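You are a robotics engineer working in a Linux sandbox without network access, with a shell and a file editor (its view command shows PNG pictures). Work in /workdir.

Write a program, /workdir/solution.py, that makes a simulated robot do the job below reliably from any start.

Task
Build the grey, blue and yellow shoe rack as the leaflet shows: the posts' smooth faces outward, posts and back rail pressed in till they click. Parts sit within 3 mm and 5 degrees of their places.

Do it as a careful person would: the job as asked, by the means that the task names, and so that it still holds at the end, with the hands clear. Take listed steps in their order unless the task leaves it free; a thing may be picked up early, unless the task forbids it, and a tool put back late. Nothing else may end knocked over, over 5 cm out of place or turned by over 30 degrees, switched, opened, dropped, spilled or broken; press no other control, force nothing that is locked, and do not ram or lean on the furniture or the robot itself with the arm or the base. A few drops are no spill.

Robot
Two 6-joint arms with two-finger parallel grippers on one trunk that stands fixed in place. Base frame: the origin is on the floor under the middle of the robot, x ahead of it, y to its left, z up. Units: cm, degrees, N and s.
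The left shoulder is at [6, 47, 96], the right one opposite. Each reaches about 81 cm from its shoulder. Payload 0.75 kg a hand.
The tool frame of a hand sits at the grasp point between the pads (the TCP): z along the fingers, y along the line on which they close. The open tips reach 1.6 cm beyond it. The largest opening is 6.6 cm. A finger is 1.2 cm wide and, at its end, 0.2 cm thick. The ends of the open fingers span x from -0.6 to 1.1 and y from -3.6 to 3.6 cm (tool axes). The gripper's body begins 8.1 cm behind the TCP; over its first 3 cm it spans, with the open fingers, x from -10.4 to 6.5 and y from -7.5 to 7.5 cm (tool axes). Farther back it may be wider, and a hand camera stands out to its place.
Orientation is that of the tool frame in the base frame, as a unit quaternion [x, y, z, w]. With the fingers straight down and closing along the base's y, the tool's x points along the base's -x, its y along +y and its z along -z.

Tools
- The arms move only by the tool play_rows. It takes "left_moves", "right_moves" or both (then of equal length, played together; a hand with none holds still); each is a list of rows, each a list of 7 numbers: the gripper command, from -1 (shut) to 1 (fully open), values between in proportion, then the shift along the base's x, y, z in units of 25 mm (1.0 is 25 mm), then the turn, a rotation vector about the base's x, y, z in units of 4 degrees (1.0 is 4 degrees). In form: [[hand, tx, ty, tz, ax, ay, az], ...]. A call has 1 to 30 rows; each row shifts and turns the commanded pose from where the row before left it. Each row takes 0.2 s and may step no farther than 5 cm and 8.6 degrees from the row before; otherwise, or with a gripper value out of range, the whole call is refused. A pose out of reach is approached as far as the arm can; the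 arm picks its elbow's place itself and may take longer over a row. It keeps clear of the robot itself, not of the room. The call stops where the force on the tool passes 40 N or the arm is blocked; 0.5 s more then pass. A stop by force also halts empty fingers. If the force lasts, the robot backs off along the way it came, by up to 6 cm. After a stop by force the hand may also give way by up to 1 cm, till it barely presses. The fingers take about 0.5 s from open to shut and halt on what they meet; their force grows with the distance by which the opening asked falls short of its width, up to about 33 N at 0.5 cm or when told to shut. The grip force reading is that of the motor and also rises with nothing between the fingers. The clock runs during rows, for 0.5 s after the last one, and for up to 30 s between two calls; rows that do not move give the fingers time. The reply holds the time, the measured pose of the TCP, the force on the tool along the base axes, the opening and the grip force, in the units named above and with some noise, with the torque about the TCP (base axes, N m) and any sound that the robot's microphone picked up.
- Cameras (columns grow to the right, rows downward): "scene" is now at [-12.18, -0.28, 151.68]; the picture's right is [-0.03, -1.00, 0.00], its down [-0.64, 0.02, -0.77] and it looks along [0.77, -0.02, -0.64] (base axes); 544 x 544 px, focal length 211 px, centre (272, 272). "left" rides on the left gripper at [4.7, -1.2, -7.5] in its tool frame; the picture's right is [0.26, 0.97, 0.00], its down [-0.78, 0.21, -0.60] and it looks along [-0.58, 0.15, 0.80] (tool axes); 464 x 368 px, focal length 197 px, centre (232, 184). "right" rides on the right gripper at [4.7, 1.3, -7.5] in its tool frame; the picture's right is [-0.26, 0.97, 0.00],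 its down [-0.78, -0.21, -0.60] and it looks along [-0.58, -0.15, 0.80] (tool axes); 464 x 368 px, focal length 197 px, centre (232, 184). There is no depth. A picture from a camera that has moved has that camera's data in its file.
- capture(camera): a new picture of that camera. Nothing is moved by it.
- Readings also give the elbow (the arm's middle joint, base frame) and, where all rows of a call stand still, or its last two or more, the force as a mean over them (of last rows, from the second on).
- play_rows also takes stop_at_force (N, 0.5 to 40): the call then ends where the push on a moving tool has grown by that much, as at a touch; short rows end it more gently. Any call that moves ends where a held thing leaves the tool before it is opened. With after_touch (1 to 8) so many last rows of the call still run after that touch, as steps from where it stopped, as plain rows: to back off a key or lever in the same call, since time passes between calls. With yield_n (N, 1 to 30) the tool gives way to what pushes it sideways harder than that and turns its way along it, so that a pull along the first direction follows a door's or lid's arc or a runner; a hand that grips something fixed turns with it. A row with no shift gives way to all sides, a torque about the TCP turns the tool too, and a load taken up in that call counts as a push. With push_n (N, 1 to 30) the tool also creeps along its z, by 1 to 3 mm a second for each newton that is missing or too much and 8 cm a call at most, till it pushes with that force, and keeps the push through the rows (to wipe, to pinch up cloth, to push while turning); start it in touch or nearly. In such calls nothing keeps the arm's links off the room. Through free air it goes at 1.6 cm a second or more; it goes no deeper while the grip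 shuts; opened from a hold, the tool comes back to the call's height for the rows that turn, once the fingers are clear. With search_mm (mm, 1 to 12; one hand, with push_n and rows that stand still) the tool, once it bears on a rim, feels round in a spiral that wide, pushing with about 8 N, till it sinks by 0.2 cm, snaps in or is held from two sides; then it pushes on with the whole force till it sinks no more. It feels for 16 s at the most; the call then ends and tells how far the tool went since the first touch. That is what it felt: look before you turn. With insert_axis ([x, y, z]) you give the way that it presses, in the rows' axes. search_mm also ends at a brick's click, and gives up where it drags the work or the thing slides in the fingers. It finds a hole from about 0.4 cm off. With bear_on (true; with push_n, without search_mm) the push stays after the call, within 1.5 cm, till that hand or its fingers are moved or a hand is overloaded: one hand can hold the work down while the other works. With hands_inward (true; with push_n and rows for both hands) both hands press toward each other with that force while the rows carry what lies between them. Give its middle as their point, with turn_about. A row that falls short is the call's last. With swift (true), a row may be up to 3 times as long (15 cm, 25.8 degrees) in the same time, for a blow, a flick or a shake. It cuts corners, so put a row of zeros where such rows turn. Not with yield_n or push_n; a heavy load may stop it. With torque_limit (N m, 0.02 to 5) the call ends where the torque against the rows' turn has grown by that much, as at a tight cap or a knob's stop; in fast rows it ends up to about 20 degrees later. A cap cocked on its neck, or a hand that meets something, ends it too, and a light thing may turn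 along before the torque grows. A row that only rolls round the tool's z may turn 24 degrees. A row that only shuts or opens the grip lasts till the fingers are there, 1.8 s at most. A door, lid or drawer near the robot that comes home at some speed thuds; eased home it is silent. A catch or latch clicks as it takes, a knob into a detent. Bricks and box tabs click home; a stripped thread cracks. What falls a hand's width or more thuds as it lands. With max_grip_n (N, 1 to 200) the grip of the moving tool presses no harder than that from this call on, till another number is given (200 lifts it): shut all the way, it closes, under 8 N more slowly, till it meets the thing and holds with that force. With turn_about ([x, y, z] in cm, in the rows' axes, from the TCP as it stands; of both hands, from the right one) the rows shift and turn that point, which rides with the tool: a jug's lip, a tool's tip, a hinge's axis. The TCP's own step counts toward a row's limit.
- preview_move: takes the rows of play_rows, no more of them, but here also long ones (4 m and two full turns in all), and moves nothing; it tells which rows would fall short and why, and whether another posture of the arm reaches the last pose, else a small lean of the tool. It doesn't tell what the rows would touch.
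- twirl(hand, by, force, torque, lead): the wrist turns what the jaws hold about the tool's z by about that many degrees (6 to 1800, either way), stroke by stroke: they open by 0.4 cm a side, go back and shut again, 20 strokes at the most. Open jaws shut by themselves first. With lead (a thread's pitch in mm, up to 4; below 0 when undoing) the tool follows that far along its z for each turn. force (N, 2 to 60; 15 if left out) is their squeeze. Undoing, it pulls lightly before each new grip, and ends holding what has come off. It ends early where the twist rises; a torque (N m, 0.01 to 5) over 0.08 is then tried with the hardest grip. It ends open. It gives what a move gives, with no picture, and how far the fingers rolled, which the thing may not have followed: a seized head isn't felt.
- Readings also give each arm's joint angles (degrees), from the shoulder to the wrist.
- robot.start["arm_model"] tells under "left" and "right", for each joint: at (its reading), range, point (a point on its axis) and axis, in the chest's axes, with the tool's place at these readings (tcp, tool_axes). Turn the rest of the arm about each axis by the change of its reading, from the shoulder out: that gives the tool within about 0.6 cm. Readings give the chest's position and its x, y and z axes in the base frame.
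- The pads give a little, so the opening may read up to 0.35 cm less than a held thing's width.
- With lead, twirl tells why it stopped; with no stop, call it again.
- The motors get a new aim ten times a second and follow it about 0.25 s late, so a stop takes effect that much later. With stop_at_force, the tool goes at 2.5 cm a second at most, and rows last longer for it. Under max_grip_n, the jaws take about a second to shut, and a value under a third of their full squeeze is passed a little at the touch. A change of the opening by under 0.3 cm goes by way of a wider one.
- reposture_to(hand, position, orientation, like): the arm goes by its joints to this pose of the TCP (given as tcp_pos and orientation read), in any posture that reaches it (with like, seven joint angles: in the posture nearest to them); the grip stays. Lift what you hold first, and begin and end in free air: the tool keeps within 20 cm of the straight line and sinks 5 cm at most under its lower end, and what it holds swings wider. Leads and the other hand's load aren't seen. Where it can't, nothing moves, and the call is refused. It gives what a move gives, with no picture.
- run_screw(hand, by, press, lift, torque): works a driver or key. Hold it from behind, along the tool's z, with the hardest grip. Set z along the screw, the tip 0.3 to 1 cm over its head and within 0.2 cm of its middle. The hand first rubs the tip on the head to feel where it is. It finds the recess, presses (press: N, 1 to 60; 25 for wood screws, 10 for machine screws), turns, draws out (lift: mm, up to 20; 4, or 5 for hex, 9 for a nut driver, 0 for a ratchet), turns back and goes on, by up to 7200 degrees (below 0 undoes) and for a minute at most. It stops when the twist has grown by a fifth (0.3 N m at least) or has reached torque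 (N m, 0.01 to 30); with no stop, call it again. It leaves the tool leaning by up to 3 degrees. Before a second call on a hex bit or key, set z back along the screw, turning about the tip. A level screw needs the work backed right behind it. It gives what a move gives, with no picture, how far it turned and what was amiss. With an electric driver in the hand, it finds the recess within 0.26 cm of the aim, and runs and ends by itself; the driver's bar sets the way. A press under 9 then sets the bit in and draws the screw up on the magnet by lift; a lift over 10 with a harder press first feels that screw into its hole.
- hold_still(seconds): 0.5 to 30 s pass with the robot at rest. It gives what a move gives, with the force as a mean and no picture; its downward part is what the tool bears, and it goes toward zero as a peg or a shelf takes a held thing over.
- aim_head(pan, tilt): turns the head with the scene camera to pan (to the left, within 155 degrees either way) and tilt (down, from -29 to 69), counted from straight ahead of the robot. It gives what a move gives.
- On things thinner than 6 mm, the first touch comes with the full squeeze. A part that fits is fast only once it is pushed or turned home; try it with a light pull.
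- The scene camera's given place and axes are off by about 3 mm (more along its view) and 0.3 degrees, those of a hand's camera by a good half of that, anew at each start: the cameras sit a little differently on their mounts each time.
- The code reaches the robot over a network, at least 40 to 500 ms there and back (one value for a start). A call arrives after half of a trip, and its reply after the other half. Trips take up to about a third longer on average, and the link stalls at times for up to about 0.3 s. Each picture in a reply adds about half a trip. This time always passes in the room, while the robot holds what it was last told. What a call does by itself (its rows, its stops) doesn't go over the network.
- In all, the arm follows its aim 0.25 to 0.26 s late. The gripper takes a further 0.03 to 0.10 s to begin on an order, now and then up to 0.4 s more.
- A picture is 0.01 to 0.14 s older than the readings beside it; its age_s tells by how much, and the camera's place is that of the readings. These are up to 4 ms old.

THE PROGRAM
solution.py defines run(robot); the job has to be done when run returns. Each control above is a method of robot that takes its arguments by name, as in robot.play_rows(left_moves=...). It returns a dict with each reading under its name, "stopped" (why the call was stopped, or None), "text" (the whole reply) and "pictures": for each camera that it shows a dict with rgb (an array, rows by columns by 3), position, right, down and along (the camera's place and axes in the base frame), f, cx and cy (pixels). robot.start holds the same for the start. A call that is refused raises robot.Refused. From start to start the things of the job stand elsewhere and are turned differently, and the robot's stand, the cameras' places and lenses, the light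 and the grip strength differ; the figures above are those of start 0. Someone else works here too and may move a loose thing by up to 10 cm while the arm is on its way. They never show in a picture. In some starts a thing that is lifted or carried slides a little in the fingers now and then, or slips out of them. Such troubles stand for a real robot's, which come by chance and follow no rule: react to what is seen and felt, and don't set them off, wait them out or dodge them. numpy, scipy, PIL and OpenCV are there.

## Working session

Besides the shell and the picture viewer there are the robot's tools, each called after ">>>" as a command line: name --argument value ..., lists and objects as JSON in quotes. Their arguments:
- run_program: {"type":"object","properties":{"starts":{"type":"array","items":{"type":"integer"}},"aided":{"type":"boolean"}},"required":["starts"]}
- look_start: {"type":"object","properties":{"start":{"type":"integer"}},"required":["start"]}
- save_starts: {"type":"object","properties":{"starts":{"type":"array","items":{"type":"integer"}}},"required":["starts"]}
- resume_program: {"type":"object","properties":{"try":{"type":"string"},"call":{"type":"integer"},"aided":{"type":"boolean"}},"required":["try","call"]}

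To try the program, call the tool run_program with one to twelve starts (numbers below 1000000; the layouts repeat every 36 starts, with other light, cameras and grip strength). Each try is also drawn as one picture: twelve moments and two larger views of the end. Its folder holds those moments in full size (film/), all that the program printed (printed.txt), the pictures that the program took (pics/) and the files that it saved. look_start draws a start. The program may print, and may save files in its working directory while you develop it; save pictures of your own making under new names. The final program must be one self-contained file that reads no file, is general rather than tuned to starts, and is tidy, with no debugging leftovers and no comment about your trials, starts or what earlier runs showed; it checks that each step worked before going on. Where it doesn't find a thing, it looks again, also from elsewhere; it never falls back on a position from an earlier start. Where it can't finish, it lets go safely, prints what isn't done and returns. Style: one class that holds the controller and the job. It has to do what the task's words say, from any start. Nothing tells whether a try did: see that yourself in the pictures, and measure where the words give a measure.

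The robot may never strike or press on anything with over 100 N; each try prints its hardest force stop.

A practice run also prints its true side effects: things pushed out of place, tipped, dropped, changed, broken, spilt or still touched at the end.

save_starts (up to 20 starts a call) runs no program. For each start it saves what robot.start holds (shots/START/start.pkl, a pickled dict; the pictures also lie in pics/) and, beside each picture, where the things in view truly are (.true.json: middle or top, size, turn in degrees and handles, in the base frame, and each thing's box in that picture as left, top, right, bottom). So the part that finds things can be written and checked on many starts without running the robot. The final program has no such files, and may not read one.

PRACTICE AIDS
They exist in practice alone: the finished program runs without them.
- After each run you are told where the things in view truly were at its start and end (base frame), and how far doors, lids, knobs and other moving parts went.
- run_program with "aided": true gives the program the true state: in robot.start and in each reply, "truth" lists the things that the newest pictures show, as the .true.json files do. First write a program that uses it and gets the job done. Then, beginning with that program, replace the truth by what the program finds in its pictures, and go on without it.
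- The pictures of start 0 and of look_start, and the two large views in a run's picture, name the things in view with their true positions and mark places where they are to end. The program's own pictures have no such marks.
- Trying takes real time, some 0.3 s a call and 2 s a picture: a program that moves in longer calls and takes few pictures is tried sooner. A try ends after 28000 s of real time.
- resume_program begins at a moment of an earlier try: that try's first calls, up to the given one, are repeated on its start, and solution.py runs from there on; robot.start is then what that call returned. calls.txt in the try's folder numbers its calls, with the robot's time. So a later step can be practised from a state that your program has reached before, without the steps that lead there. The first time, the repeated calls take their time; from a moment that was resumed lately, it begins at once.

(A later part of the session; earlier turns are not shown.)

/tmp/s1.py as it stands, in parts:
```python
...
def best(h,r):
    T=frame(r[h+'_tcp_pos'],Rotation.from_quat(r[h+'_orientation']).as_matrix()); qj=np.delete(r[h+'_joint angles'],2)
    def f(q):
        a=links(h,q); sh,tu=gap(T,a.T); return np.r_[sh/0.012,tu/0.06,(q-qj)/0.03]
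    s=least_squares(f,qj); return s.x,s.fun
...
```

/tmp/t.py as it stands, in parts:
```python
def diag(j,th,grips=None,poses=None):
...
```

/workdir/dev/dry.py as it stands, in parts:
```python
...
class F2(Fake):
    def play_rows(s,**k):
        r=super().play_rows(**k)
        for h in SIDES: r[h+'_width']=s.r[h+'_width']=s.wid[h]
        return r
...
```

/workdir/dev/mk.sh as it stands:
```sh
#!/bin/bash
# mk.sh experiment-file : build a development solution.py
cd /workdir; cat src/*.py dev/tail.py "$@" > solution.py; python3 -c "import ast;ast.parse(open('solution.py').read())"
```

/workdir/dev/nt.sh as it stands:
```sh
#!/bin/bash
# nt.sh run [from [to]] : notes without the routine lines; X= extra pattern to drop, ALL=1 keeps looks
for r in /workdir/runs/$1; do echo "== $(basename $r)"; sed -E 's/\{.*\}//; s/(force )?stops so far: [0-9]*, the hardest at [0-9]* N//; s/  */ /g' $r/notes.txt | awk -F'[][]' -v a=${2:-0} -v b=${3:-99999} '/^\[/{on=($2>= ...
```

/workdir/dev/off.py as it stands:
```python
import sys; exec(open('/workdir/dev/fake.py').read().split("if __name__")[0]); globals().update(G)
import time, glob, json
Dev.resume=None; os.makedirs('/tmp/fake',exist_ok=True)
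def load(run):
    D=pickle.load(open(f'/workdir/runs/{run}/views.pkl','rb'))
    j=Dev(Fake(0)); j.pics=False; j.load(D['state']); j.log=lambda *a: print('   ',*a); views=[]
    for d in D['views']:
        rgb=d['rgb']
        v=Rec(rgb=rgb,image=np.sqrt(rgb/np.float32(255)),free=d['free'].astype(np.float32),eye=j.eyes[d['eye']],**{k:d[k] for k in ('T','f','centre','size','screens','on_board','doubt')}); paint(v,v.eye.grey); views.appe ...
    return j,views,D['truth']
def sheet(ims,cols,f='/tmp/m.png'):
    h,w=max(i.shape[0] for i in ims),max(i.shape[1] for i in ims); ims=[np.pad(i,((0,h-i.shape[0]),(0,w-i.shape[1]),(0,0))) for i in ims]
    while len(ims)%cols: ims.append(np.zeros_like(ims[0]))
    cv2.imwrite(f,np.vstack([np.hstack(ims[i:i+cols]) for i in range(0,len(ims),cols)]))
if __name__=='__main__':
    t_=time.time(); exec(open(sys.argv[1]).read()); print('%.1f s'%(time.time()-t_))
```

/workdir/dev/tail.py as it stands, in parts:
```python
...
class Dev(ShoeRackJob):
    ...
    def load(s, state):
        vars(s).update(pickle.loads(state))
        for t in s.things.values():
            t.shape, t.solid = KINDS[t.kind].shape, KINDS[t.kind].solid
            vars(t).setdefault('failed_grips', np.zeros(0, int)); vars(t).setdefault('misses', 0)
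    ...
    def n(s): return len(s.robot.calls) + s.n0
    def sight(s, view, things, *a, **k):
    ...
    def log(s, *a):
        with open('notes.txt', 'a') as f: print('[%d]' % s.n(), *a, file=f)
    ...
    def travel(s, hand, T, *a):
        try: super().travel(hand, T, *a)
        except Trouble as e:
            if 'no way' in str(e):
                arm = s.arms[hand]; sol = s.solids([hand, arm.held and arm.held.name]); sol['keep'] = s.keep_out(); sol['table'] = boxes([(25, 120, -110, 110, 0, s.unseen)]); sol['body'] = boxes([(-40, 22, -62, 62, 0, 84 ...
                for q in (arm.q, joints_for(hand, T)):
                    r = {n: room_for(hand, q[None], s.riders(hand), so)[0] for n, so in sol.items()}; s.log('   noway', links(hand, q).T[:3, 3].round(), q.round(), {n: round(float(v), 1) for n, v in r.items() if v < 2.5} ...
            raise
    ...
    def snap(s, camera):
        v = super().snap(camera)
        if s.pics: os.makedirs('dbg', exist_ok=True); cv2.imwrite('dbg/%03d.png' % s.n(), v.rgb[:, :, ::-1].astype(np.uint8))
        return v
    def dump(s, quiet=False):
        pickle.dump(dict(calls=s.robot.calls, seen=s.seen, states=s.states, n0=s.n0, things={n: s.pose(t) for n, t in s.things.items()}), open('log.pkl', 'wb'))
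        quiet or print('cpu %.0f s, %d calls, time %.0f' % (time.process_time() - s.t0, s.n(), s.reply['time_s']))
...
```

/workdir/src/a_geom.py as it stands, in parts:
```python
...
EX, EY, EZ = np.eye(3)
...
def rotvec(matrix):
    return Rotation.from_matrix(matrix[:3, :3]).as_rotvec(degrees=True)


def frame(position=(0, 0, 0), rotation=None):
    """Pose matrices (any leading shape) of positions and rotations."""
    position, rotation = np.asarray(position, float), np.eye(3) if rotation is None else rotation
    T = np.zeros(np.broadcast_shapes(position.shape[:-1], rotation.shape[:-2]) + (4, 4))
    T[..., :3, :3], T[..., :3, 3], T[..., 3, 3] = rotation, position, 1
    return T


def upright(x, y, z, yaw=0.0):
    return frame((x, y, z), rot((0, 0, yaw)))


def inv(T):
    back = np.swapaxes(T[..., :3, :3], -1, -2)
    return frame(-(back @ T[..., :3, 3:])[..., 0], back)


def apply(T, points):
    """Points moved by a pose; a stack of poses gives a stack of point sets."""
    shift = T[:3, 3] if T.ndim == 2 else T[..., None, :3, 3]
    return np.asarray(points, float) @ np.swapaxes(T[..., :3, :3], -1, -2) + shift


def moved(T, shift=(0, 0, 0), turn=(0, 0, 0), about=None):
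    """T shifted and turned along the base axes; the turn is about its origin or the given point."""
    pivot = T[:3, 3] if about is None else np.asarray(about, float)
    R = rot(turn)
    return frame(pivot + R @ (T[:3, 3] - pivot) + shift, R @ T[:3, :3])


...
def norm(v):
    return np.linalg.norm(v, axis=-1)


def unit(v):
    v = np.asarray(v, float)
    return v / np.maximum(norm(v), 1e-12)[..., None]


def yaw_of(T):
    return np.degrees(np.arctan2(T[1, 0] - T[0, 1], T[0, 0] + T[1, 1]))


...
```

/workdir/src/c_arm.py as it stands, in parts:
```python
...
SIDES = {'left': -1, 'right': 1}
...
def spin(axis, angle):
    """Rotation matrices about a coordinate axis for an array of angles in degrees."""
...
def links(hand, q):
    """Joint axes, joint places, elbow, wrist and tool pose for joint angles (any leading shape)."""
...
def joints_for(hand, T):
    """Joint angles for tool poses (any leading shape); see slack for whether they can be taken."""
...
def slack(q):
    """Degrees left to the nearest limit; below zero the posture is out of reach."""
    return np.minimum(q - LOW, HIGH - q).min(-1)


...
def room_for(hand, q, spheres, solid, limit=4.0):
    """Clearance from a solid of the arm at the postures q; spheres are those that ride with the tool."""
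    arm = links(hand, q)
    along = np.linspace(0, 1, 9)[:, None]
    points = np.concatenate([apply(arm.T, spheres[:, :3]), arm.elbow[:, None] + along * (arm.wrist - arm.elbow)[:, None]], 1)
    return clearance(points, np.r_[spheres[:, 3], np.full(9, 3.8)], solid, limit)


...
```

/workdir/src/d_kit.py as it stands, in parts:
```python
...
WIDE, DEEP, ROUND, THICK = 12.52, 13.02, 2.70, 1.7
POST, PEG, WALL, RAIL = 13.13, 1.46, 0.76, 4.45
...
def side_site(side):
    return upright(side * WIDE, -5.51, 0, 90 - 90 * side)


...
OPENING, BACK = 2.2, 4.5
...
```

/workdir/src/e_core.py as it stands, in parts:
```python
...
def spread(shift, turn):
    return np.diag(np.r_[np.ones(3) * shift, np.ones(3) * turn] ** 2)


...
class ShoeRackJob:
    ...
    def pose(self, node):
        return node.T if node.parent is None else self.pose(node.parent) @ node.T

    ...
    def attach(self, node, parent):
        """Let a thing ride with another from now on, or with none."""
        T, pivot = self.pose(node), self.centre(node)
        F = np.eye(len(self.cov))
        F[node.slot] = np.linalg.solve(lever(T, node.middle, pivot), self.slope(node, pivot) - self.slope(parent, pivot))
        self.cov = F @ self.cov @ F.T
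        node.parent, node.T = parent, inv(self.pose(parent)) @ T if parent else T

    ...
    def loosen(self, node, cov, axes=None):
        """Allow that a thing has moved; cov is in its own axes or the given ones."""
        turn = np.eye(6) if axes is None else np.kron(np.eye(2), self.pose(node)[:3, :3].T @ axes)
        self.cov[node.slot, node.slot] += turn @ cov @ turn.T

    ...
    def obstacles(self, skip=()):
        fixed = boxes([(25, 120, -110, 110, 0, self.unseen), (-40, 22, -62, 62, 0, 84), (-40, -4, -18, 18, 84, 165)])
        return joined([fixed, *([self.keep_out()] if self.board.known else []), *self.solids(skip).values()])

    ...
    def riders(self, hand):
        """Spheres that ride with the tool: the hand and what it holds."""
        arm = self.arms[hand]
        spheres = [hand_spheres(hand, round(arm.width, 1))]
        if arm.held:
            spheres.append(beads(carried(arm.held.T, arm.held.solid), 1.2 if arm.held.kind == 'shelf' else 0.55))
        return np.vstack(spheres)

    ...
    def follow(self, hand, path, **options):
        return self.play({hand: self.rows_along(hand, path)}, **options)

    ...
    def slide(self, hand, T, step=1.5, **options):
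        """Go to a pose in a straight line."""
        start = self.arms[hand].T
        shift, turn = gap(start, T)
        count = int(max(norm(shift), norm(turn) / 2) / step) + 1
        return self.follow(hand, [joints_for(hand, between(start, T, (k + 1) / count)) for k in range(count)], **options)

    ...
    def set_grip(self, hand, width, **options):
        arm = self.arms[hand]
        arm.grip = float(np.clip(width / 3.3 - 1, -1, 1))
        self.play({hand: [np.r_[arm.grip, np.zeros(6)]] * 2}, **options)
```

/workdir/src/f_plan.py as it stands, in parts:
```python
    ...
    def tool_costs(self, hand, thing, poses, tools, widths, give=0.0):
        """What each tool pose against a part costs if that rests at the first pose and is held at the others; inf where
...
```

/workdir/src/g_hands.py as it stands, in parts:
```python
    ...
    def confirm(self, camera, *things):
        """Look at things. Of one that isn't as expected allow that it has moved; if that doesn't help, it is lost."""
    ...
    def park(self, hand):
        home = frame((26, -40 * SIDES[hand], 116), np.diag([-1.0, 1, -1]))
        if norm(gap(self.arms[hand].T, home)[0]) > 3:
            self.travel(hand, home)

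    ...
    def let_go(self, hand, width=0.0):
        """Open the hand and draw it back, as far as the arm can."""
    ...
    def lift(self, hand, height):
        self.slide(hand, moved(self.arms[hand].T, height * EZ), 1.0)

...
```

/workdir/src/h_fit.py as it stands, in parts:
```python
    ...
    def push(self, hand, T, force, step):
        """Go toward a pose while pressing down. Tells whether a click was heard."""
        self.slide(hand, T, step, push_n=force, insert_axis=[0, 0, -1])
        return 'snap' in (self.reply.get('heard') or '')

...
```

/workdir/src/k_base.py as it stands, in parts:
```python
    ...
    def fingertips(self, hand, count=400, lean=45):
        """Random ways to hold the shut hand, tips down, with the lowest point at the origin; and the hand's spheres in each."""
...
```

```bash
cd /workdir && cat > /tmp/raw.py <<'E'
import numpy as np
def run(robot):
    def rep(w, r):
        t = {x['name'] + str(round(x['centre'][1])): x for x in r['truth'] if 'centre' in x and x['name'].startswith('blue')}
        print(w, *['%s %s y%s t%s |' % (k[5:], v['centre'], v['yaw'], v.get('tilt')) for k, v in t.items() if 'corner' not in k], r['right_wrist_torque'], r['right_ft_force'])
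    rep('start', robot.start)
    for yaw in (3, 3, 3, -6, -3, -3, -3, -3, 9):
        rep('yaw %d' % yaw, robot.play_rows(right_moves=[[-1, 0, 0, 0, 0, 0, yaw / 16]] * 4 + [[-1, 0, 0, 0, 0, 0, 0]] * 2))
    for dy in (0.4, 0.4, -1.2, -0.4):
        rep('y %.1f' % dy, robot.play_rows(right_moves=[[-1, 0, dy / 10, 0, 0, 0, 0]] * 4 + [[-1, 0, 0, 0, 0, 0, 0]] * 2))
E
cp /tmp/raw.py solution.py
```

```text
(no output)
```

>>> resume_program --try "030_start12" --call 546 --aided true

```text
start 12: the program ran to its end; ended at 1449 s after 13 calls; force stops 0; side effects: gr post1 right is still touched; picture: runs/033_start12/film.png
truly, at the start (base frame, cm): grey rack shelf middle [47.8, 3.9, 75.7], turned -173.0 degrees; grey corner post middle [37.7, -16.2, 76.9], turned 94.0 degrees; grey corner post middle [36.1, -29.9, 83.1], turned -88.0 degrees; grey side post middle [35.4, 20.9, 83.1], turned -88.0 degrees; grey side post middle [35.1, 29.9, 83.1], turned -88.0 degrees; blue rack shelf middle [41.2, 40.2, 88.0], turned 2.0 degrees; blue corner post middle [47.6, -21.3, 83.3], turned -88.0 degrees; blue corner post middle [45.0, -29.8, 78.5], turned -28.0 degrees; blue side post middle [46.4, 21.3, 83.1], turned -88.0 degrees; blue side post middle [46.1, 30.3, 83.1], turned -88.0 degrees; yellow rack shelf middle [44.0, -40.7, 88.0], turned 2.0 degrees; yellow back rail middle [57.7, -26.2, 77.9], turned -88.0 degrees; rack parts board middle [46.6, -0.1, 76.9], turned -88.0 degrees; green football shirt middle [39.6, 54.7, 77.0], its own corners (two of the hem, then the upper outer ends) [[36.1, 55.8, 74.1], [37.1, 61.6, 74.2], [35.2, 57.9, 76.3], [43.1, 54.7, 74.1]], the middle of its top edge [43.0, 61.0, 74.2], 21% lying open
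truly, at the end (base frame, cm): grey rack shelf middle [44.4, -0.1, 75.8], turned 93.0 degrees; grey corner post middle [33.1, 9.6, 83.2], turned 94.0 degrees; grey corner post middle [34.2, -11.0, 83.1], turned -178.0 degrees; grey side post middle [49.2, 12.3, 83.3], turned 94.0 degrees; grey side post middle [50.4, -11.9, 83.1], turned -87.0 degrees; blue rack shelf middle [44.3, -0.2, 90.7], turned 93.0 degrees; blue corner post middle [34.1, -11.1, 97.9], turned -178.0 degrees; blue corner post middle [33.0, 9.5, 98.1], turned 93.0 degrees; blue side post middle [50.3, -12.1, 97.9], turned -89.0 degrees; blue side post middle [49.1, 12.1, 98.1], turned 93.0 degrees; yellow rack shelf middle [44.0, -40.7, 88.0], turned 2.0 degrees; yellow back rail middle [57.7, -26.2, 77.9], turned -88.0 degrees; rack parts board middle [46.6, -0.1, 76.9], turned -88.0 degrees; shoe rack leaflet middle [82.4, 22.6, 87.3], turned -88.0 degrees
start rack shelf0 [43.9, -0.4, 90.5] y95.0 t0 | side post-12 [50.3, -12.1, 97.9] y-87.0 t0 | side post12 [48.2, 12.1, 97.9] y95.0 t0 | [-0.18, -0.3, 0.1] [-5.4, -6.0, 6.9]
yaw 3 rack shelf0 [43.9, -0.3, 90.5] y95.0 t0 | side post-12 [50.4, -11.9, 97.9] y-87.0 t0 | side post12 [48.2, 12.2, 97.9] y95.0 t0 | [-0.29, -0.11, -0.26] [2.1, 1.0, 10.7]
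yaw 3 rack shelf0 [43.9, -0.3, 90.5] y95.0 t0 | side post-12 [50.4, -11.9, 97.9] y-87.0 t0 | side post12 [48.1, 12.3, 97.9] y96.0 t0 | [-0.14, 0.07, -0.43] [2.7, 3.5, 10.7]
yaw 3 rack shelf0 [43.7, -0.4, 90.5] y97.0 t0 | side post-12 [50.5, -11.8, 97.9] y-85.0 t0 | side post12 [47.7, 12.2, 97.9] y97.0 t0 | [-0.12, -0.11, -0.49] [2.3, 2.0, 9.9]
yaw -6 rack shelf0 [43.7, -0.5, 90.5] y97.0 t0 | side post-12 [50.5, -11.9, 97.9] y-86.0 t0 | side post12 [47.7, 12.2, 97.9] y97.0 t0 | [-0.02, -0.2, 0.1] [-2.6, -4.0, 6.8]
yaw -3 rack shelf0 [43.7, -0.5, 90.6] y96.0 t0 | side post-12 [50.4, -12.0, 97.9] y-86.0 t0 | side post12 [47.8, 12.2, 98.0] y97.0 t0 | [-0.07, -0.21, 0.31] [-1.1, -3.9, 5.6]
yaw -3 rack shelf0 [43.8, -0.4, 90.5] y96.0 t0 | side post-12 [50.4, -12.0, 97.9] y-86.0 t0 | side post12 [48.0, 12.2, 97.9] y96.0 t0 | [-0.07, -0.24, 0.45] [-1.0, -4.2, 6.1]
yaw -3 rack shelf0 [43.9, -0.4, 90.5] y95.0 t0 | side post-12 [50.4, -12.0, 97.9] y-87.0 t0 | side post12 [48.2, 12.2, 97.9] y95.0 t0 | [-0.07, -0.06, 0.46] [-3.7, -6.7, 8.6]
yaw -3 rack shelf0 [44.4, 0.0, 90.5] y93.0 t0 | side post-12 [50.4, -11.9, 97.9] y-89.0 t0 | side post12 [49.2, 12.3, 97.9] y93.0 t0 | [0.02, -0.13, 0.49] [-5.1, -6.5, 6.7]
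yaw 9 rack shelf0 [44.4, 0.0, 90.5] y93.0 t0 | side post-12 [50.4, -11.8, 97.9] y-89.0 t0 | side post12 [49.1, 12.4, 97.9] y93.0 t0 | [-0.29, 0.04, -0.21] [2.7, 3.7, 11.4]
y 0.4 rack shelf0 [44.4, 0.0, 90.5] y93.0 t0 | side post-12 [50.4, -11.8, 97.9] y-89.0 t0 | side post12 [49.1, 12.4, 97.9] y93.0 t0 | [-0.19, -0.09, -0.01] [-6.1, -7.0, 7.1]
y 0.4 rack shelf0 [44.4, 0.0, 90.5] y93.0 t0 | side post-12 [50.5, -11.8, 97.9] y-89.0 t0 | side post12 [49.1, 12.4, 97.9] y93.0 t0 | [-0.13, -0.14, 0.04] [-6.5, -8.9, 7.6]
y -1.2 rack shelf0 [44.4, 0.0, 90.6] y93.0 t0 | side post-12 [50.4, -11.9, 97.9] y-89.0 t0 | side post12 [49.1, 12.3, 98.0] y93.0 t0 | [-0.24, 0.03, -0.21] [7.6, 7.3, 10.3]
y -0.4 rack shelf0 [44.3, -0.2, 90.7] y93.0 t1 | side post-12 [50.3, -12.1, 97.9] y-89.0 t1 | side post12 [49.1, 12.1, 98.1] y93.0 t1 | [-0.17, -0.03, -0.24] [7.1, 6.9, 11.0]
```

```bash
cd /workdir; cut -c1-230 runs/033_start12/printed.txt
```

```text
start rack shelf0 [43.9, -0.4, 90.5] y95.0 t0 | side post-12 [50.3, -12.1, 97.9] y-87.0 t0 | side post12 [48.2, 12.1, 97.9] y95.0 t0 | [-0.18, -0.3, 0.1] [-5.4, -6.0, 6.9]
yaw 3 rack shelf0 [43.9, -0.3, 90.5] y95.0 t0 | side post-12 [50.4, -11.9, 97.9] y-87.0 t0 | side post12 [48.2, 12.2, 97.9] y95.0 t0 | [-0.29, -0.11, -0.26] [2.1, 1.0, 10.7]
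yaw 3 rack shelf0 [43.9, -0.3, 90.5] y95.0 t0 | side post-12 [50.4, -11.9, 97.9] y-87.0 t0 | side post12 [48.1, 12.3, 97.9] y96.0 t0 | [-0.14, 0.07, -0.43] [2.7, 3.5, 10.7]
yaw 3 rack shelf0 [43.7, -0.4, 90.5] y97.0 t0 | side post-12 [50.5, -11.8, 97.9] y-85.0 t0 | side post12 [47.7, 12.2, 97.9] y97.0 t0 | [-0.12, -0.11, -0.49] [2.3, 2.0, 9.9]
yaw -6 rack shelf0 [43.7, -0.5, 90.5] y97.0 t0 | side post-12 [50.5, -11.9, 97.9] y-86.0 t0 | side post12 [47.7, 12.2, 97.9] y97.0 t0 | [-0.02, -0.2, 0.1] [-2.6, -4.0, 6.8]
yaw -3 rack shelf0 [43.7, -0.5, 90.6] y96.0 t0 | side post-12 [50.4, -12.0, 97.9] y-86.0 t0 | side post12 [47.8, 12.2, 98.0] y97.0 t0 | [-0.07, -0.21, 0.31] [-1.1, -3.9, 5.6]
yaw -3 rack shelf0 [43.8, -0.4, 90.5] y96.0 t0 | side post-12 [50.4, -12.0, 97.9] y-86.0 t0 | side post12 [48.0, 12.2, 97.9] y96.0 t0 | [-0.07, -0.24, 0.45] [-1.0, -4.2, 6.1]
yaw -3 rack shelf0 [43.9, -0.4, 90.5] y95.0 t0 | side post-12 [50.4, -12.0, 97.9] y-87.0 t0 | side post12 [48.2, 12.2, 97.9] y95.0 t0 | [-0.07, -0.06, 0.46] [-3.7, -6.7, 8.6]
yaw -3 rack shelf0 [44.4, 0.0, 90.5] y93.0 t0 | side post-12 [50.4, -11.9, 97.9] y-89.0 t0 | side post12 [49.2, 12.3, 97.9] y93.0 t0 | [0.02, -0.13, 0.49] [-5.1, -6.5, 6.7]
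yaw 9 rack shelf0 [44.4, 0.0, 90.5] y93.0 t0 | side post-12 [50.4, -11.8, 97.9] y-89.0 t0 | side post12 [49.1, 12.4, 97.9] y93.0 t0 | [-0.29, 0.04, -0.21] [2.7, 3.7, 11.4]
y 0.4 rack shelf0 [44.4, 0.0, 90.5] y93.0 t0 | side post-12 [50.4, -11.8, 97.9] y-89.0 t0 | side post12 [49.1, 12.4, 97.9] y93.0 t0 | [-0.19, -0.09, -0.01] [-6.1, -7.0, 7.1]
y 0.4 rack shelf0 [44.4, 0.0, 90.5] y93.0 t0 | side post-12 [50.5, -11.8, 97.9] y-89.0 t0 | side post12 [49.1, 12.4, 97.9] y93.0 t0 | [-0.13, -0.14, 0.04] [-6.5, -8.9, 7.6]
y -1.2 rack shelf0 [44.4, 0.0, 90.6] y93.0 t0 | side post-12 [50.4, -11.9, 97.9] y-89.0 t0 | side post12 [49.1, 12.3, 98.0] y93.0 t0 | [-0.24, 0.03, -0.21] [7.6, 7.3, 10.3]
y -0.4 rack shelf0 [44.3, -0.2, 90.7] y93.0 t1 | side post-12 [50.3, -12.1, 97.9] y-89.0 t1 | side post12 [49.1, 12.1, 98.1] y93.0 t1 | [-0.17, -0.03, -0.24] [7.1, 6.9, 11.0]
```

```bash
cd /workdir && grep -m2 MARK runs/030_start1/notes.txt; cat > dev/x13.py <<'E'
class Exp(Dev):
    resume = ('030_start1', NNN)
    def go(s):
        out = []
        for name, hand in (('blue shelf', 'left'), ('yellow shelf', 'right')):
            shelf = s.things[name]
            for side in (1, -1):
                for y in (-8.6, -3.5):
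                    at = apply(s.pose(shelf), (12.1 * side, y, -1.7)); n = s.pose(shelf)[:3, 2]; best = None
                    for k in range(3000):
                        way = unit(n + s.rng.normal(size=3) * .12); down = unit(np.cross(way, s.rng.normal(size=3))); d = s.rng.uniform(9, 14)
                        R = np.stack([down, np.cross(way, down), way], -1) @ spin(1, s.rng.uniform(10, 28))
                        T = frame(at - way * d - R @ s.eyes[hand].T[:3, 3], R); q = joints_for(hand, T)
                        if slack(q) > 2 and (best is None or d + 30 * (1 - way @ n) < best[0]) and room_for(hand, q[None], s.riders(hand), s.obstacles([hand]))[0] > 1.2: best = d + 30 * (1 - way @ n), T
                    if best is None: continue
                    try: s.travel(hand, best[1])
                    except Trouble: continue
                    v = s.snap(hand); x = s.sight(v, [shelf])[0]; out.append((s.n(), name, side, y, inv(v.T) @ x.T, v.f, v.centre, v.rgb)); s.log('shot', name, side, y, best[0], x.support)
            s.park(hand)
        pickle.dump(out, open('shots.pkl', 'wb'))
E
N=$(grep -m1 MARK runs/030_start1/notes.txt | sed 's/\[\([0-9]*\).*/\1/'); sed -i "s/NNN/$N/" dev/x13.py; dev/mk.sh dev/x13.py; echo $N
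```

```text
[36] MARK base
[36] MARK aside blue corner post 1
36
```

>>> resume_program --try "030_start1" --call 36

```text
start 1: the program ran to its end; ended at 177 s after 22 calls; force stops 0; side effects: none; picture: runs/034_start1/film.png
truly, at the start (base frame, cm): grey rack shelf middle [47.5, 8.0, 75.7], turned 91.0 degrees; grey corner post middle [39.0, -17.5, 83.1], turned -89.0 degrees; grey corner post middle [39.0, -33.0, 76.8], turned 95.0 degrees; grey side post middle [40.0, 24.4, 83.1], turned -90.0 degrees; grey side post middle [40.0, 33.4, 83.1], turned -90.0 degrees; blue rack shelf middle [46.5, 43.5, 88.0], turned 0.0 degrees; blue corner post middle [40.1, -12.2, 76.8], turned 101.0 degrees; blue corner post middle [49.9, -26.4, 83.1], turned -90.0 degrees; blue side post middle [51.0, 24.4, 83.1], turned -90.0 degrees; blue side post middle [51.0, 33.4, 83.1], turned -90.0 degrees; yellow rack shelf middle [46.5, -37.5, 88.0], turned 0.0 degrees; yellow back rail middle [74.0, -18.6, 77.0], turned 84.0 degrees; rack parts board middle [50.5, 3.0, 76.9], turned -90.0 degrees; green football shirt middle [44.6, 59.7, 77.0], its own corners (two of the hem, then the upper outer ends) [[41.1, 60.8, 74.1], [42.1, 66.6, 74.2], [40.2, 62.9, 76.3], [48.1, 59.7, 74.1]], the middle of its top edge [48.0, 66.0, 74.2], 21% lying open
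truly, at the end (base frame, cm): grey rack shelf middle [47.5, 8.0, 75.7], turned 91.0 degrees; grey corner post middle [39.0, -17.5, 83.1], turned -89.0 degrees; grey corner post middle [39.0, -33.0, 76.8], turned 95.0 degrees; grey side post middle [40.0, 24.4, 83.1], turned -90.0 degrees; grey side post middle [40.0, 33.4, 83.1], turned -90.0 degrees; blue rack shelf middle [46.5, 43.5, 88.0], turned 0.0 degrees; blue corner post middle [40.1, -12.2, 76.8], turned 101.0 degrees; blue corner post middle [49.9, -26.4, 83.1], turned -90.0 degrees; blue side post middle [51.0, 24.4, 83.1], turned -90.0 degrees; blue side post middle [51.0, 33.4, 83.1], turned -90.0 degrees; yellow rack shelf middle [46.5, -37.5, 88.0], turned 0.0 degrees; yellow back rail middle [74.0, -18.6, 77.0], turned 84.0 degrees
cpu 14 s, 58 calls, time 177
```

```bash
cd /workdir; cat runs/034_start1/notes.txt | grep -v play | cut -c1-150; cat > /tmp/u.py <<'E'
exec(open('/workdir/dev/plan.py').read().split("if __name__=='__main__':\n    t_=time.time(); exec(sys")[0])
S=pickle.load(open('/workdir/runs/034_start1/shots.pkl','rb')); ims=[]
for n,name,side,y,C,f,c,rgb in S:
    Y,X=np.meshgrid(np.arange(-10.5,-0.5,.01),np.arange(13.0,11.0,-.01)); P=apply(C,np.dstack([X*side,Y,np.full_like(X,-1.7)]))
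    uv=(P[...,:2]/P[...,2:]*f+c).astype(np.float32); im=cv2.remap(rgb[:,:,::-1].astype(np.uint8),uv,None,cv2.INTER_CUBIC); im=(255*(im/max(im.max(),1))**.7).astype(np.uint8)
    for t in (-3.09,0,3.09): cv2.rectangle(im,(int((-5.51+t-.56+10.5)*100),int((13-12.52+.25)*100)),(int((-5.51+t+.56+10.5)*100),int((13-12.52+.63)*100)),(0,0,255),1)
    cv2.line(im,(0,40),(60,40),(0,255,0),1); ims.append(im); print(n,name,side,y,inv(C)[:3,3].round(1))
cv2.imwrite('/tmp/m.png',np.vstack(ims[:6]))
E
python3 /tmp/u.py
```

```text
[38] shot blue shelf 1 -8.6 11.545614210875002 0.9572649572649573
[40] shot blue shelf 1 -3.5 11.9437132358788 0.8558554649353027
[43] shot blue shelf -1 -8.6 9.743352858517008 0.9145299145299145
[45] shot blue shelf -1 -3.5 9.311604804615468 0.9583333333333334
[50] shot yellow shelf 1 -8.6 10.992649750467312 0.8196447941294888
[52] shot yellow shelf 1 -3.5 11.493880412713862 0.8524590163934426
[54] shot yellow shelf -1 -8.6 9.259612141919405 0.708029197080292
[56] shot yellow shelf -1 -3.5 10.613639964041486 0.8849903704172157
38 blue shelf 1 -8.6 [ 13.   -6.8 -13. ]
40 blue shelf 1 -3.5 [ 11.3  -2.8 -13.4]
43 blue shelf -1 -8.6 [-11.9  -8.1 -10.6]
45 blue shelf -1 -3.5 [-13.   -3.7 -10.7]
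50 yellow shelf 1 -8.6 [ 12.6  -9.3 -12.4]
52 yellow shelf 1 -3.5 [ 13.3  -4.5 -13. ]
54 yellow shelf -1 -8.6 [-12.9  -9.  -10.6]
56 yellow shelf -1 -3.5 [-12.4  -2.7 -12.4]
```

View /tmp/m.png

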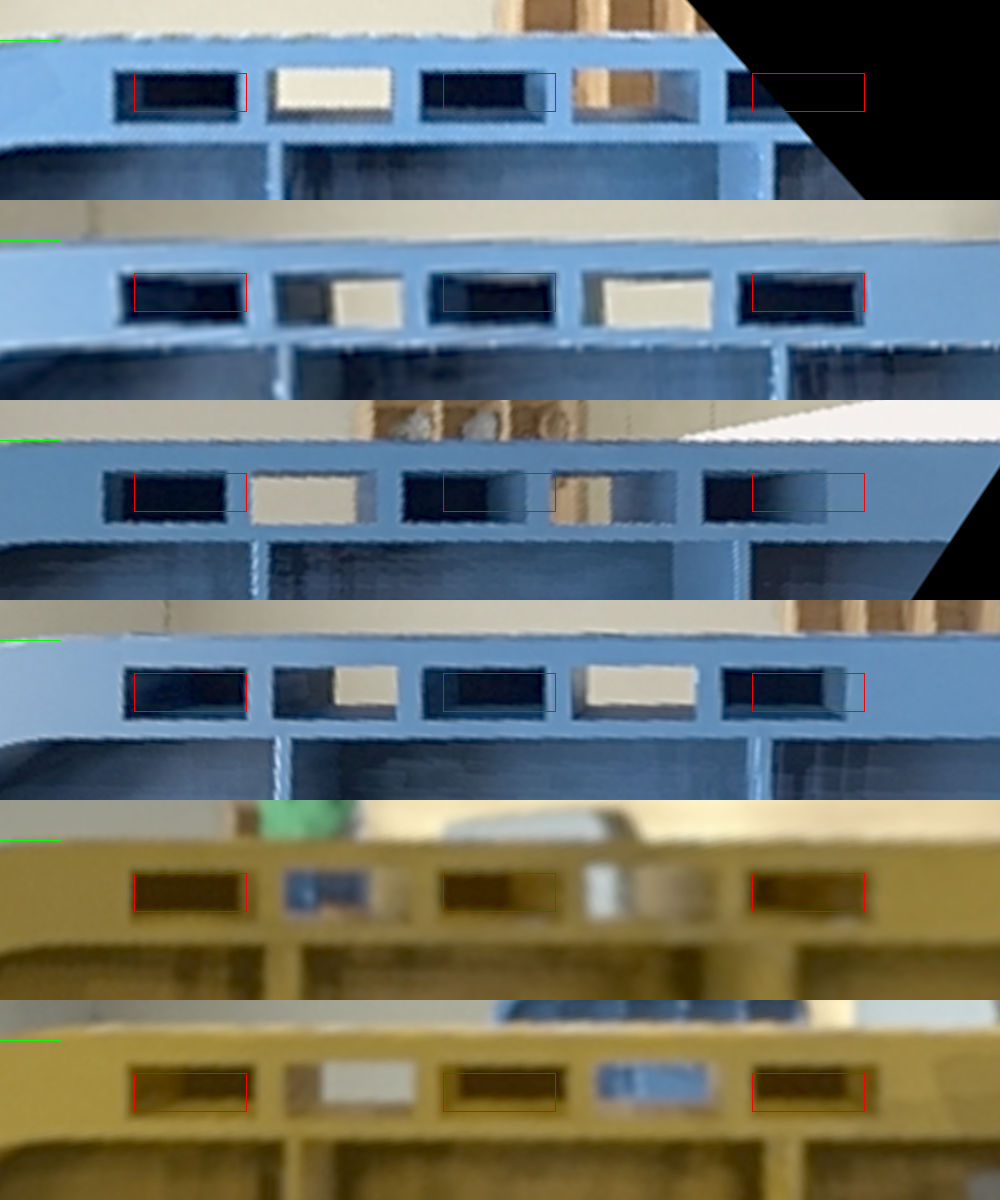

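```bash
cd /workdir && cat > dev/tw.py <<'E'
# tw.py RUN : twist of side posts at the click, as reckoned and as true
exec(open('/workdir/dev/plan.py').read().split("if __name__=='__main__':\n    t_=time.time(); exec(sys")[0])
import glob
rows=[]
for run in sorted(glob.glob('/workdir/runs/%s_start*'%sys.argv[1])):
    L=pickle.load(open(run+'/log.pkl','rb')); C=L['calls']
    rd=lambda n,h: frame(C[n-1][2][h+'_tcp_pos'],Rotation.from_quat(C[n-1][2][h+'_orientation']).as_matrix())
    for n,(name,k,r) in enumerate(C,1):
        if 'snap' not in (r.get('heard') or '') or name!='play_rows': continue
        h=[x for x in SIDES if x+'_moves' in k][0]
        pre=[e for e in L['seen'] if e['n']<n]; part=pre[-1]['arms'][h][3]
        if not part or 'side post' not in part: continue
        below=part.split()[0]+' shelf'; last=lambda nm,E:next((e,s) for e in E for s in e['sights'] if s['name']==nm)
        e,sp=last(part,pre[::-1]); B0=last(below,pre[::-1])[1]['T']; B1=last(below,[x for x in L['seen'] if x['n']>n])[1]['T']
        m=max(i for i in range(1,e['n']) if C[i-1][0]=='play_rows')
        rel=lambda i,B: inv(B)@rd(i,h)@inv(rd(m,h))@sp['T']
        side=int(np.sign(rel(n,B1)[0,3])); ys=[]
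        for _,_,rr in C[n+2:n+120]:
            tr=[t for t in rr.get('truth') or [] if 'centre' in t]; g=[t for t in tr if t['name']==part[:4]+' rack shelf' and not t.get('tilt')]
            if g: ys+=[(t['yaw']-g[0]['yaw']+45)%90-45 for t in tr if t['name']==part[:14] and norm(apply(inv(upright(*g[0]['centre'],g[0]['yaw'])),t['centre'])-(12.14*side,-5.5,7.35))<.6]
        w=lambda T: rotvec(inv(side_site(side))@T)
        g=inv(sp['T'])@links(h,e['arms'][h][0]).T; sd=np.sqrt(np.linalg.inv(sp['info']+np.diag([25,25,25,.05,.05,.05]))[5,5])
        print(run[-7:],n,part[:4],'%+d'%side,h[0],'grip z%4.1f way'%g[2,3],g[:3,2].round(1),'est before %+.1f click %+.1f'%(w(rel(n-1,B0))[2],w(rel(n,B1))[2]),'shelf moved %+.1f'%yaw_of(inv(B0)@B1),'TRUE %+.1f'%np.mean(ys or [9]),'sd %.1f s%.2f'%(sd,sp['support']),'rows',len(k[h+'_moves']))
        rows.append((w(rel(n,B1))[2],np.mean(ys or [np.nan])))
R=np.array(rows); R=R[~np.isnan(R[:,1])]; print('rms',np.sqrt((R**2).mean(0)),'corr',np.corrcoef(R.T)[0,1])
E
python3 dev/tw.py 030
```

```text
_start0 231 grey +1 l grip z12.1 way [-0.  -0.3 -0.9] est before +0.1 click +0.7 shelf moved -0.0 TRUE -0.2 sd 1.1 s0.89 rows 22
_start0 288 grey -1 r grip z11.7 way [-0.   0.2 -1. ] est before -0.4 click -0.1 shelf moved -0.2 TRUE +0.7 sd 1.3 s0.90 rows 22
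_start0 477 blue +1 l grip z 8.0 way [-0.  -0.6 -0.8] est before +0.2 click +0.5 shelf moved -0.3 TRUE -0.1 sd 1.4 s0.89 rows 23
_start0 545 blue -1 r grip z12.2 way [ 0.   0.6 -0.8] est before -0.3 click -0.2 shelf moved -0.0 TRUE +0.0 sd 1.6 s0.92 rows 22
_start1 200 grey +1 l grip z11.8 way [-0.  -0.3 -1. ] est before +0.8 click +0.6 shelf moved -0.3 TRUE -1.0 sd 1.6 s0.63 rows 23
_start1 278 grey -1 r grip z11.9 way [-0.   0.3 -1. ] est before -0.3 click +0.4 shelf moved -0.9 TRUE -0.6 sd 1.4 s0.91 rows 23
_start1 448 blue +1 l grip z 7.7 way [-0.  -0.6 -0.8] est before +0.2 click +1.9 shelf moved -1.9 TRUE +0.0 sd 1.8 s0.75 rows 23
_start1 511 blue -1 r grip z 7.9 way [ 0.   0.5 -0.8] est before -0.1 click -0.0 shelf moved -0.5 TRUE -1.5 sd 1.6 s0.82 rows 23
start11 234 grey +1 l grip z11.9 way [-0.  0. -1.] est before +0.3 click -0.3 shelf moved +1.1 TRUE -1.4 sd 1.2 s0.72 rows 23
start11 297 grey -1 r grip z12.1 way [ 0.   0.7 -0.8] est before -0.2 click +0.6 shelf moved -0.4 TRUE -1.0 sd 1.6 s0.87 rows 23
start11 466 blue +1 l grip z11.9 way [-0.  -0.3 -1. ] est before +0.9 click -0.6 shelf moved +0.9 TRUE -1.0 sd 2.4 s0.81 rows 22
start12 244 grey +1 l grip z11.8 way [-0.  -0.3 -1. ] est before +0.3 click -0.8 shelf moved +0.7 TRUE +0.7 sd 1.0 s0.83 rows 22
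start12 311 grey -1 r grip z12.0 way [-0.   0.3 -1. ] est before -0.3 click -0.4 shelf moved -0.2 TRUE +0.6 sd 1.3 s0.82 rows 22
start12 475 blue +1 l grip z 8.1 way [ 0.  -0.6 -0.8] est before +0.0 click -0.3 shelf moved +0.6 TRUE +0.1 sd 1.3 s0.88 rows 22
start12 546 blue -1 r grip z 9.0 way [ 0.   0.6 -0.8] est before -0.7 click +0.8 shelf moved -0.7 TRUE -2.0 sd 1.1 s0.66 rows 23
start14 163 grey +1 l grip z11.7 way [ 0.  -0.3 -1. ] est before +0.4 click -0.1 shelf moved +0.7 TRUE +0.0 sd 1.2 s0.85 rows 23
start14 228 grey -1 r grip z11.7 way [ 0.   0.3 -1. ] est before -0.5 click +0.5 shelf moved -0.4 TRUE +0.0 sd 1.5 s0.90 rows 22
start14 371 blue +1 l grip z11.9 way [-0.  -0.5 -0.9] est before +0.6 click +0.3 shelf moved +0.1 TRUE -0.0 sd 1.2 s0.95 rows 22
start14 437 blue -1 r grip z11.8 way [-0.   0.5 -0.9] est before -0.5 click -0.6 shelf moved -0.0 TRUE +2.0 sd 1.9 s0.85 rows 22
start19 206 grey +1 l grip z11.5 way [ 0.  -0.4 -0.9] est before +0.6 click -0.5 shelf moved +0.4 TRUE +0.0 sd 0.9 s0.88 rows 22
start19 271 grey -1 r grip z11.6 way [-0.   0.3 -1. ] est before -0.0 click -1.4 shelf moved +1.0 TRUE +1.0 sd 2.2 s0.65 rows 23
_start2 249 grey +1 l grip z12.5 way [-0.  -0.3 -0.9] est before +0.4 click +1.7 shelf moved -2.0 TRUE -1.0 sd 1.0 s0.91 rows 22
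_start2 314 grey -1 r grip z11.5 way [ 0.   0.2 -1. ] est before -0.0 click +0.3 shelf moved -0.4 TRUE -0.7 sd 1.9 s0.82 rows 22
_start2 506 blue +1 l grip z 8.6 way [-0.  -0.6 -0.8] est before +0.5 click +1.5 shelf moved -0.7 TRUE -1.7 sd 1.1 s0.87 rows 23
_start2 578 blue -1 r grip z 8.0 way [ 0.   0.6 -0.8] est before -0.8 click +0.6 shelf moved -0.5 TRUE -1.1 sd 1.8 s0.82 rows 22
start21 213 grey +1 l grip z11.8 way [ 0.  -0.3 -1. ] est before +0.1 click -0.0 shelf moved +0.3 TRUE -1.0 sd 1.1 s0.95 rows 23
start21 275 grey -1 r grip z11.7 way [ 0.  0. -1.] est before -0.9 click -0.5 shelf moved +0.2 TRUE +1.0 sd 1.7 s0.68 rows 22
start21 408 blue +1 l grip z 8.0 way [-0.  -0.6 -0.8] est before +0.7 click -1.6 shelf moved +1.1 TRUE -1.1 sd 1.2 s0.89 rows 23
start21 469 blue -1 r grip z11.7 way [-0.   0.5 -0.9] est before -0.7 click -1.0 shelf moved +0.5 TRUE +2.1 sd 2.5 s0.62 rows 23
_start4 265 grey +1 l grip z11.9 way [ 0.  -0.3 -1. ] est before +0.7 click +0.3 shelf moved -0.0 TRUE -0.3 sd 1.6 s0.82 rows 22
_start4 332 grey -1 r grip z11.9 way [ 0.   0.4 -0.9] est before -0.1 click +0.0 shelf moved -0.5 TRUE +0.0 sd 1.5 s0.79 rows 22
_start4 498 blue +1 l grip z 7.9 way [-0.  -0.6 -0.8] est before +0.6 click +0.4 shelf moved -0.7 TRUE +0.2 sd 1.4 s0.86 rows 22
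_start4 566 blue -1 r grip z 8.0 way [ 0.   0.6 -0.8] est before -0.4 click +0.6 shelf moved -0.5 TRUE +0.0 sd 1.6 s0.83 rows 22
_start5 321 grey +1 l grip z11.6 way [-0. -0. -1.] est before +0.4 click -1.2 shelf moved +0.9 TRUE -1.0 sd 1.1 s0.89 rows 22
_start5 389 grey -1 r grip z11.9 way [ 0.   0.2 -1. ] est before -0.1 click +0.2 shelf moved -0.3 TRUE +0.0 sd 1.3 s0.83 rows 22
_start5 615 blue +1 l grip z 8.0 way [ 0.  -0.6 -0.8] est before +0.6 click -1.0 shelf moved +0.8 TRUE -0.1 sd 1.6 s0.84 rows 23
_start7 192 grey +1 l grip z12.3 way [ 0.  -0.3 -0.9] est before +0.5 click +3.3 shelf moved -2.9 TRUE -0.6 sd 1.6 s0.70 rows 22
_start7 266 grey -1 r grip z11.7 way [-0.  0. -1.] est before -0.5 click +0.2 shelf moved -0.3 TRUE +1.0 sd 1.3 s0.92 rows 23
_start7 431 blue +1 l grip z 8.0 way [-0.  -0.6 -0.8] est before +0.6 click +2.0 shelf moved -2.3 TRUE -2.0 sd 1.2 s0.89 rows 22
_start7 517 blue -1 r grip z12.0 way [-0.   0.3 -0.9] est before -0.5 click -0.3 shelf moved +0.1 TRUE +1.0 sd 1.9 s0.91 rows 23
_start9 268 grey +1 l grip z11.9 way [-0.  -0.6 -0.8] est before +0.5 click -0.3 shelf moved -0.2 TRUE -1.0 sd 0.9 s0.85 rows 22
_start9 364 grey -1 r grip z12.0 way [-0.   0.5 -0.9] est before +0.3 click -0.8 shelf moved +1.0 TRUE -1.0 sd 1.7 s0.78 rows 22
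rms [0.95 0.98] corr -0.36731752632790543
```

```bash
cd /workdir && cat > dev/x13.py <<'E'
class Exp(Dev):
    resume = ('030_start12', 589)
    def go(s):
        shelf, below = s.things['yellow shelf'], s.things['blue shelf']
        place = lambda x, y, z: s.pose(below) @ frame((x, y, POST + THICK + z))
        tabs = np.array([(11.4, 11.9, 0), (-11.4, 11.9, 0), (12.1, -5.5, 0), (-12.1, -5.5, 0)])
        hs = lambda: apply(inv(place(0, 0, 0)) @ s.pose(shelf), tabs)[:, 2]
        def rep(w):
            t = [(t['centre'], t['yaw'], t.get('tilt')) for t in s.robot.truth if t['name'] in ('yellow rack shelf', 'blue rack shelf')]
            s.log(w, s.arms['right'].T[:3, 3], s.reply['right_ft_force'], t)
        s.confirm('right', below, shelf)
        s.attach(shelf, below); s.let_go('left'); s.loosen(shelf, spread(0.1, 0.3)); s.park('left')
        hand, T = 'right', s.pose(shelf)
        tools = frame(apply(T, (-11.2, -7.5, 0))) @ s.fingertips(hand, 2000, 70)[0]
        cost = s.tool_costs(hand, shelf, [frame(3 * EZ) @ T, frame(0.4 * EZ) @ T], inv(T) @ tools, np.full(len(tools), -OPENING)) + 3 * (1 + tools[:, 2, 2])
        tool = inv(T) @ tools[cost.argmin()]; s.log('tool', cost.min(), (T @ tool)[:3, 2])
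        s.set_grip(hand, 0); s.travel(hand, frame(3 * EZ) @ T @ tool); s.confirm(hand, shelf); s.snap('scene')
        s.slide(hand, frame(0.3 * EZ) @ s.pose(shelf) @ tool, 0.7, stop_at_force=12); rep('near')
        arm = s.arms[hand]
        for force in (5, 12, 20, 28):
            s.push(hand, arm.T, force, 1); rep('push %d' % force)
            for r in (0.5, 1.0):
                a = np.arange(1, 25) * np.pi / 6; T0 = arm.T
                s.follow(hand, joints_for(hand, np.array([moved(T0, r * np.sin(b / 4) ** .5 * np.array([np.cos(b), np.sin(b), 0])) for b in a[:-1]] + [T0])), push_n=force, insert_axis=[0, 0, -1]); rep('  circle %.1f' % r)
        s.lift(hand, 8); s.loosen(shelf, spread(0.4, 2)); s.confirm(hand, shelf); s.log(hs())
E
dev/mk.sh dev/x13.py
```

```text
(no output)
```

>>> resume_program --try "030_start12" --call 589 --aided true

```text
start 12: the program ran to its end; ended at 1618 s after 24 calls; force stops 1, the hardest at 40 N; side effects: gr shelf2 is still touched; picture: runs/035_start12/film.png
truly, at the start (base frame, cm): grey rack shelf middle [47.8, 3.9, 75.7], turned -173.0 degrees; grey corner post middle [37.7, -16.2, 76.9], turned 94.0 degrees; grey corner post middle [36.1, -29.9, 83.1], turned -88.0 degrees; grey side post middle [35.4, 20.9, 83.1], turned -88.0 degrees; grey side post middle [35.1, 29.9, 83.1], turned -88.0 degrees; blue rack shelf middle [41.2, 40.2, 88.0], turned 2.0 degrees; blue corner post middle [47.6, -21.3, 83.3], turned -88.0 degrees; blue corner post middle [45.0, -29.8, 78.5], turned -28.0 degrees; blue side post middle [46.4, 21.3, 83.1], turned -88.0 degrees; blue side post middle [46.1, 30.3, 83.1], turned -88.0 degrees; yellow rack shelf middle [44.0, -40.7, 88.0], turned 2.0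 degrees; yellow back rail middle [57.7, -26.2, 77.9], turned -88.0 degrees; rack parts board middle [46.6, -0.1, 76.9], turned -88.0 degrees; green football shirt middle [39.6, 54.7, 77.0], its own corners (two of the hem, then the upper outer ends) [[36.1, 55.8, 74.1], [37.1, 61.6, 74.2], [35.2, 57.9, 76.3], [43.1, 54.7, 74.1]], the middle of its top edge [43.0, 61.0, 74.2], 21% lying open
truly, at the end (base frame, cm): grey rack shelf middle [44.8, -0.9, 75.7], turned 98.0 degrees; grey corner post middle [32.7, 7.8, 83.1], turned 99.0 degrees; grey corner post middle [35.6, -12.6, 83.1], turned -173.0 degrees; blue rack shelf middle [44.8, -0.9, 90.5], turned 98.0 degrees; blue corner post middle [35.6, -12.6, 97.9], turned -172.0 degrees; blue corner post middle [32.7, 7.8, 97.9], turned 99.0 degrees; blue side post middle [51.9, -12.1, 97.9], turned -84.0 degrees; yellow rack shelf middle [44.8, -0.9, 105.9], turned 98.0 degrees; yellow back rail middle [57.7, -26.2, 77.9], turned -88.0 degrees; rack parts board middle [46.6, -0.1, 76.9], turned -88.0 degrees; green football shirt middle [39.6, 54.7, 77.0], its own corners (two of the hem, then the upper outer ends) [[36.1, 55.8, 74.1], [37.1, 61.6, 74.2], [35.2, 57.9, 76.3], [43.1, 54.7, 74.1]], the middle of its top edge [43.0, 61.0, 74.2], 21% lying open
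cpu 1 s, 613 calls, time 1618
```

```bash
cd /workdir; W=200 dev/nt.sh 035_start12
```

```text
== 035_start12
[594] tool 0.6242203082458482 [ 0.46 0.4 -0.79]
[599] near [ 51.9 -10.87 111.01] [-9.5, -7.0, -5.4] [([43.8, -0.6, 90.5], 95.0, 0), ([43.8, -0.6, 106.0], 94.0, 3)]
[600] push 5 [ 52.08 -10.76 110.27] [4.6, 3.0, 4.0] [([43.8, -0.6, 90.5], 95.0, 0), ([43.8, -0.6, 106.0], 94.0, 3)]
[601] circle 0.5 [ 51.97 -10.41 108.69] [4.7, 2.4, 11.5] [([44.0, -0.7, 90.5], 95.0, 0), ([44.0, -0.7, 106.0], 95.0, 3)]
[602] circle 1.0 [ 51.91 -10.5 108.67] [3.6, 1.7, 10.7] [([44.1, -0.9, 90.6], 96.0, 1), ([44.2, -0.9, 106.1], 95.0, 2)]
[603] push 12 [ 51.92 -10.48 108.65] [2.6, 0.2, 12.6] [([44.1, -0.9, 90.5], 96.0, 0), ([44.2, -0.9, 106.0], 96.0, 2)]
[604] circle 0.5 [ 52.02 -10.5 108.61] [3.2, 0.7, 17.2] [([44.2, -1.0, 90.5], 96.0, 0), ([44.2, -0.9, 106.0], 96.0, 2)]
[605] circle 1.0 [ 52.06 -10.6 108.62] [1.8, 0.1, 18.5] [([44.1, -1.0, 90.7], 96.0, 1), ([44.4, -1.0, 106.1], 96.0, 2)]
[606] push 20 [ 52.07 -10.58 108.59] [2.3, 1.6, 20.1] [([44.1, -1.0, 90.6], 96.0, 1), ([44.4, -1.0, 106.1], 96.0, 2)]
[607] circle 0.5 [ 52.28 -10.47 108.55] [4.6, 1.2, 29.0] [([44.3, -1.0, 90.6], 96.0, 1), ([44.5, -0.9, 106.1], 96.0, 2)]
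[608] circle 1.0 [ 52.44 -10.41 108.54] [2.9, 1.0, 29.1] [([44.4, -0.9, 90.6], 97.0, 1), ([44.6, -0.9, 106.1], 96.0, 2)]
[609] push 28 [ 52.43 -10.4 108.52] [6.5, 1.8, 32.1] [([44.5, -0.9, 90.6], 97.0, 1), ([44.6, -0.9, 106.0], 97.0, 2)]
[610] circle 0.5 [ 52.94 -10.45 108.64] [-7.2, -5.8, -3.0] [([44.5, -0.9, 90.5], 97.0, 0), ([44.4, -0.9, 105.9], 97.0, 2)]
[611] circle 1.0 [ 53.33 -9.3 108.29] [1.4, 1.9, 32.3] [([44.9, -0.8, 90.7], 98.0, 1), ([45.1, -0.8, 106.1], 98.0, 1)]
[613] TRUTH grey corner post 2 known None off [ 1.6 -0.7 0. ] tilt 0
[613] TRUTH blue corner post 2 known None off [ 1.6 -0.8 -0. ] tilt 0
[613] TRUTH blue side post 1 known None off [1.5 0.1 0. ] tilt 0
[613] [-0.22 0.56 0.92 1.75]
```

```bash
cd /workdir && python3 - <<'E'
s=open('dev/tw.py').read()
a=s.index("        g=inv(sp['T'])"); 
s=s[:a]+'''        g=inv(sp['T'])@links(h,e['arms'][h][0]).T
        hd=lambda T,i: np.degrees(np.arctan2(T[1,i],T[0,i])); d=[]
        for i in range(e['n'],n):
            tr=[t for t in C[i-1][2].get('truth') or [] if 'centre' in t]; gs=[t for t in tr if t['name']==part[:4]+' rack shelf' and t.get('tilt',0)<3]
            p=[t for t in tr if t['name']==part[:14] and t.get('tilt',0)>5]
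            if gs and p: T=rel(i,B0); d.append([(p[0]['yaw']-gs[0]['yaw']-hd(T,j)+45)%90-45 for j in (0,1)])
        if not d: continue
        d=np.mean(d,0); tool=rotvec(inv(links(h,e['arms'][h][0]).T)@sp['T']@frame(rotation=np.eye(3)))
        yy=g[:3,1]*np.sign(g[0,1])
        rows.append((side,*d,np.mean(ys or [np.nan]),w(rel(n-1,B0))[2],np.degrees(yy[1]),np.degrees(yy[2])))
R=np.array(rows); R=R[~np.isnan(R[:,3])]
for sd in (1,-1):
    r=R[R[:,0]==sd]; print(sd,len(r),'mean',r.mean(0),'sd',r.std(0)); print('  corr with final',[round(np.corrcoef(r[:,k],r[:,3])[0,1],2) for k in (1,2,4,5)], 'err vs inhand',np.corrcoef(r[:,2],r[:,5])[0,1])
print(R[np.argsort(R[:,3])][[0,1,2,3,4,-4,-3,-2,-1]])
'''
open('/tmp/u.py','w').write(s)
E
python3 /tmp/u.py 030
```

```text
Traceback (most recent call last):
  File "/tmp/u.py", line 27, in <module>
    if gs and p: T=rel(i,B0); d.append([(p[0]['yaw']-gs[0]['yaw']-hd(T,j)+45)%90-45 for j in (0,1)])
                   ~~~^^^^^^
  File "/tmp/u.py", line 16, in <lambda>
    rel=lambda i,B: inv(B)@rd(i,h)@inv(rd(m,h))@sp['T']
                           ~~^^^^^
  File "/tmp/u.py", line 7, in <lambda>
    rd=lambda n,h: frame(C[n-1][2][h+'_tcp_pos'],Rotation.from_quat(C[n-1][2][h+'_orientation']).as_matrix())
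                         ~~~~~~~~~^^^^^^^^^^^^^^
KeyError: 'left_tcp_pos'
```

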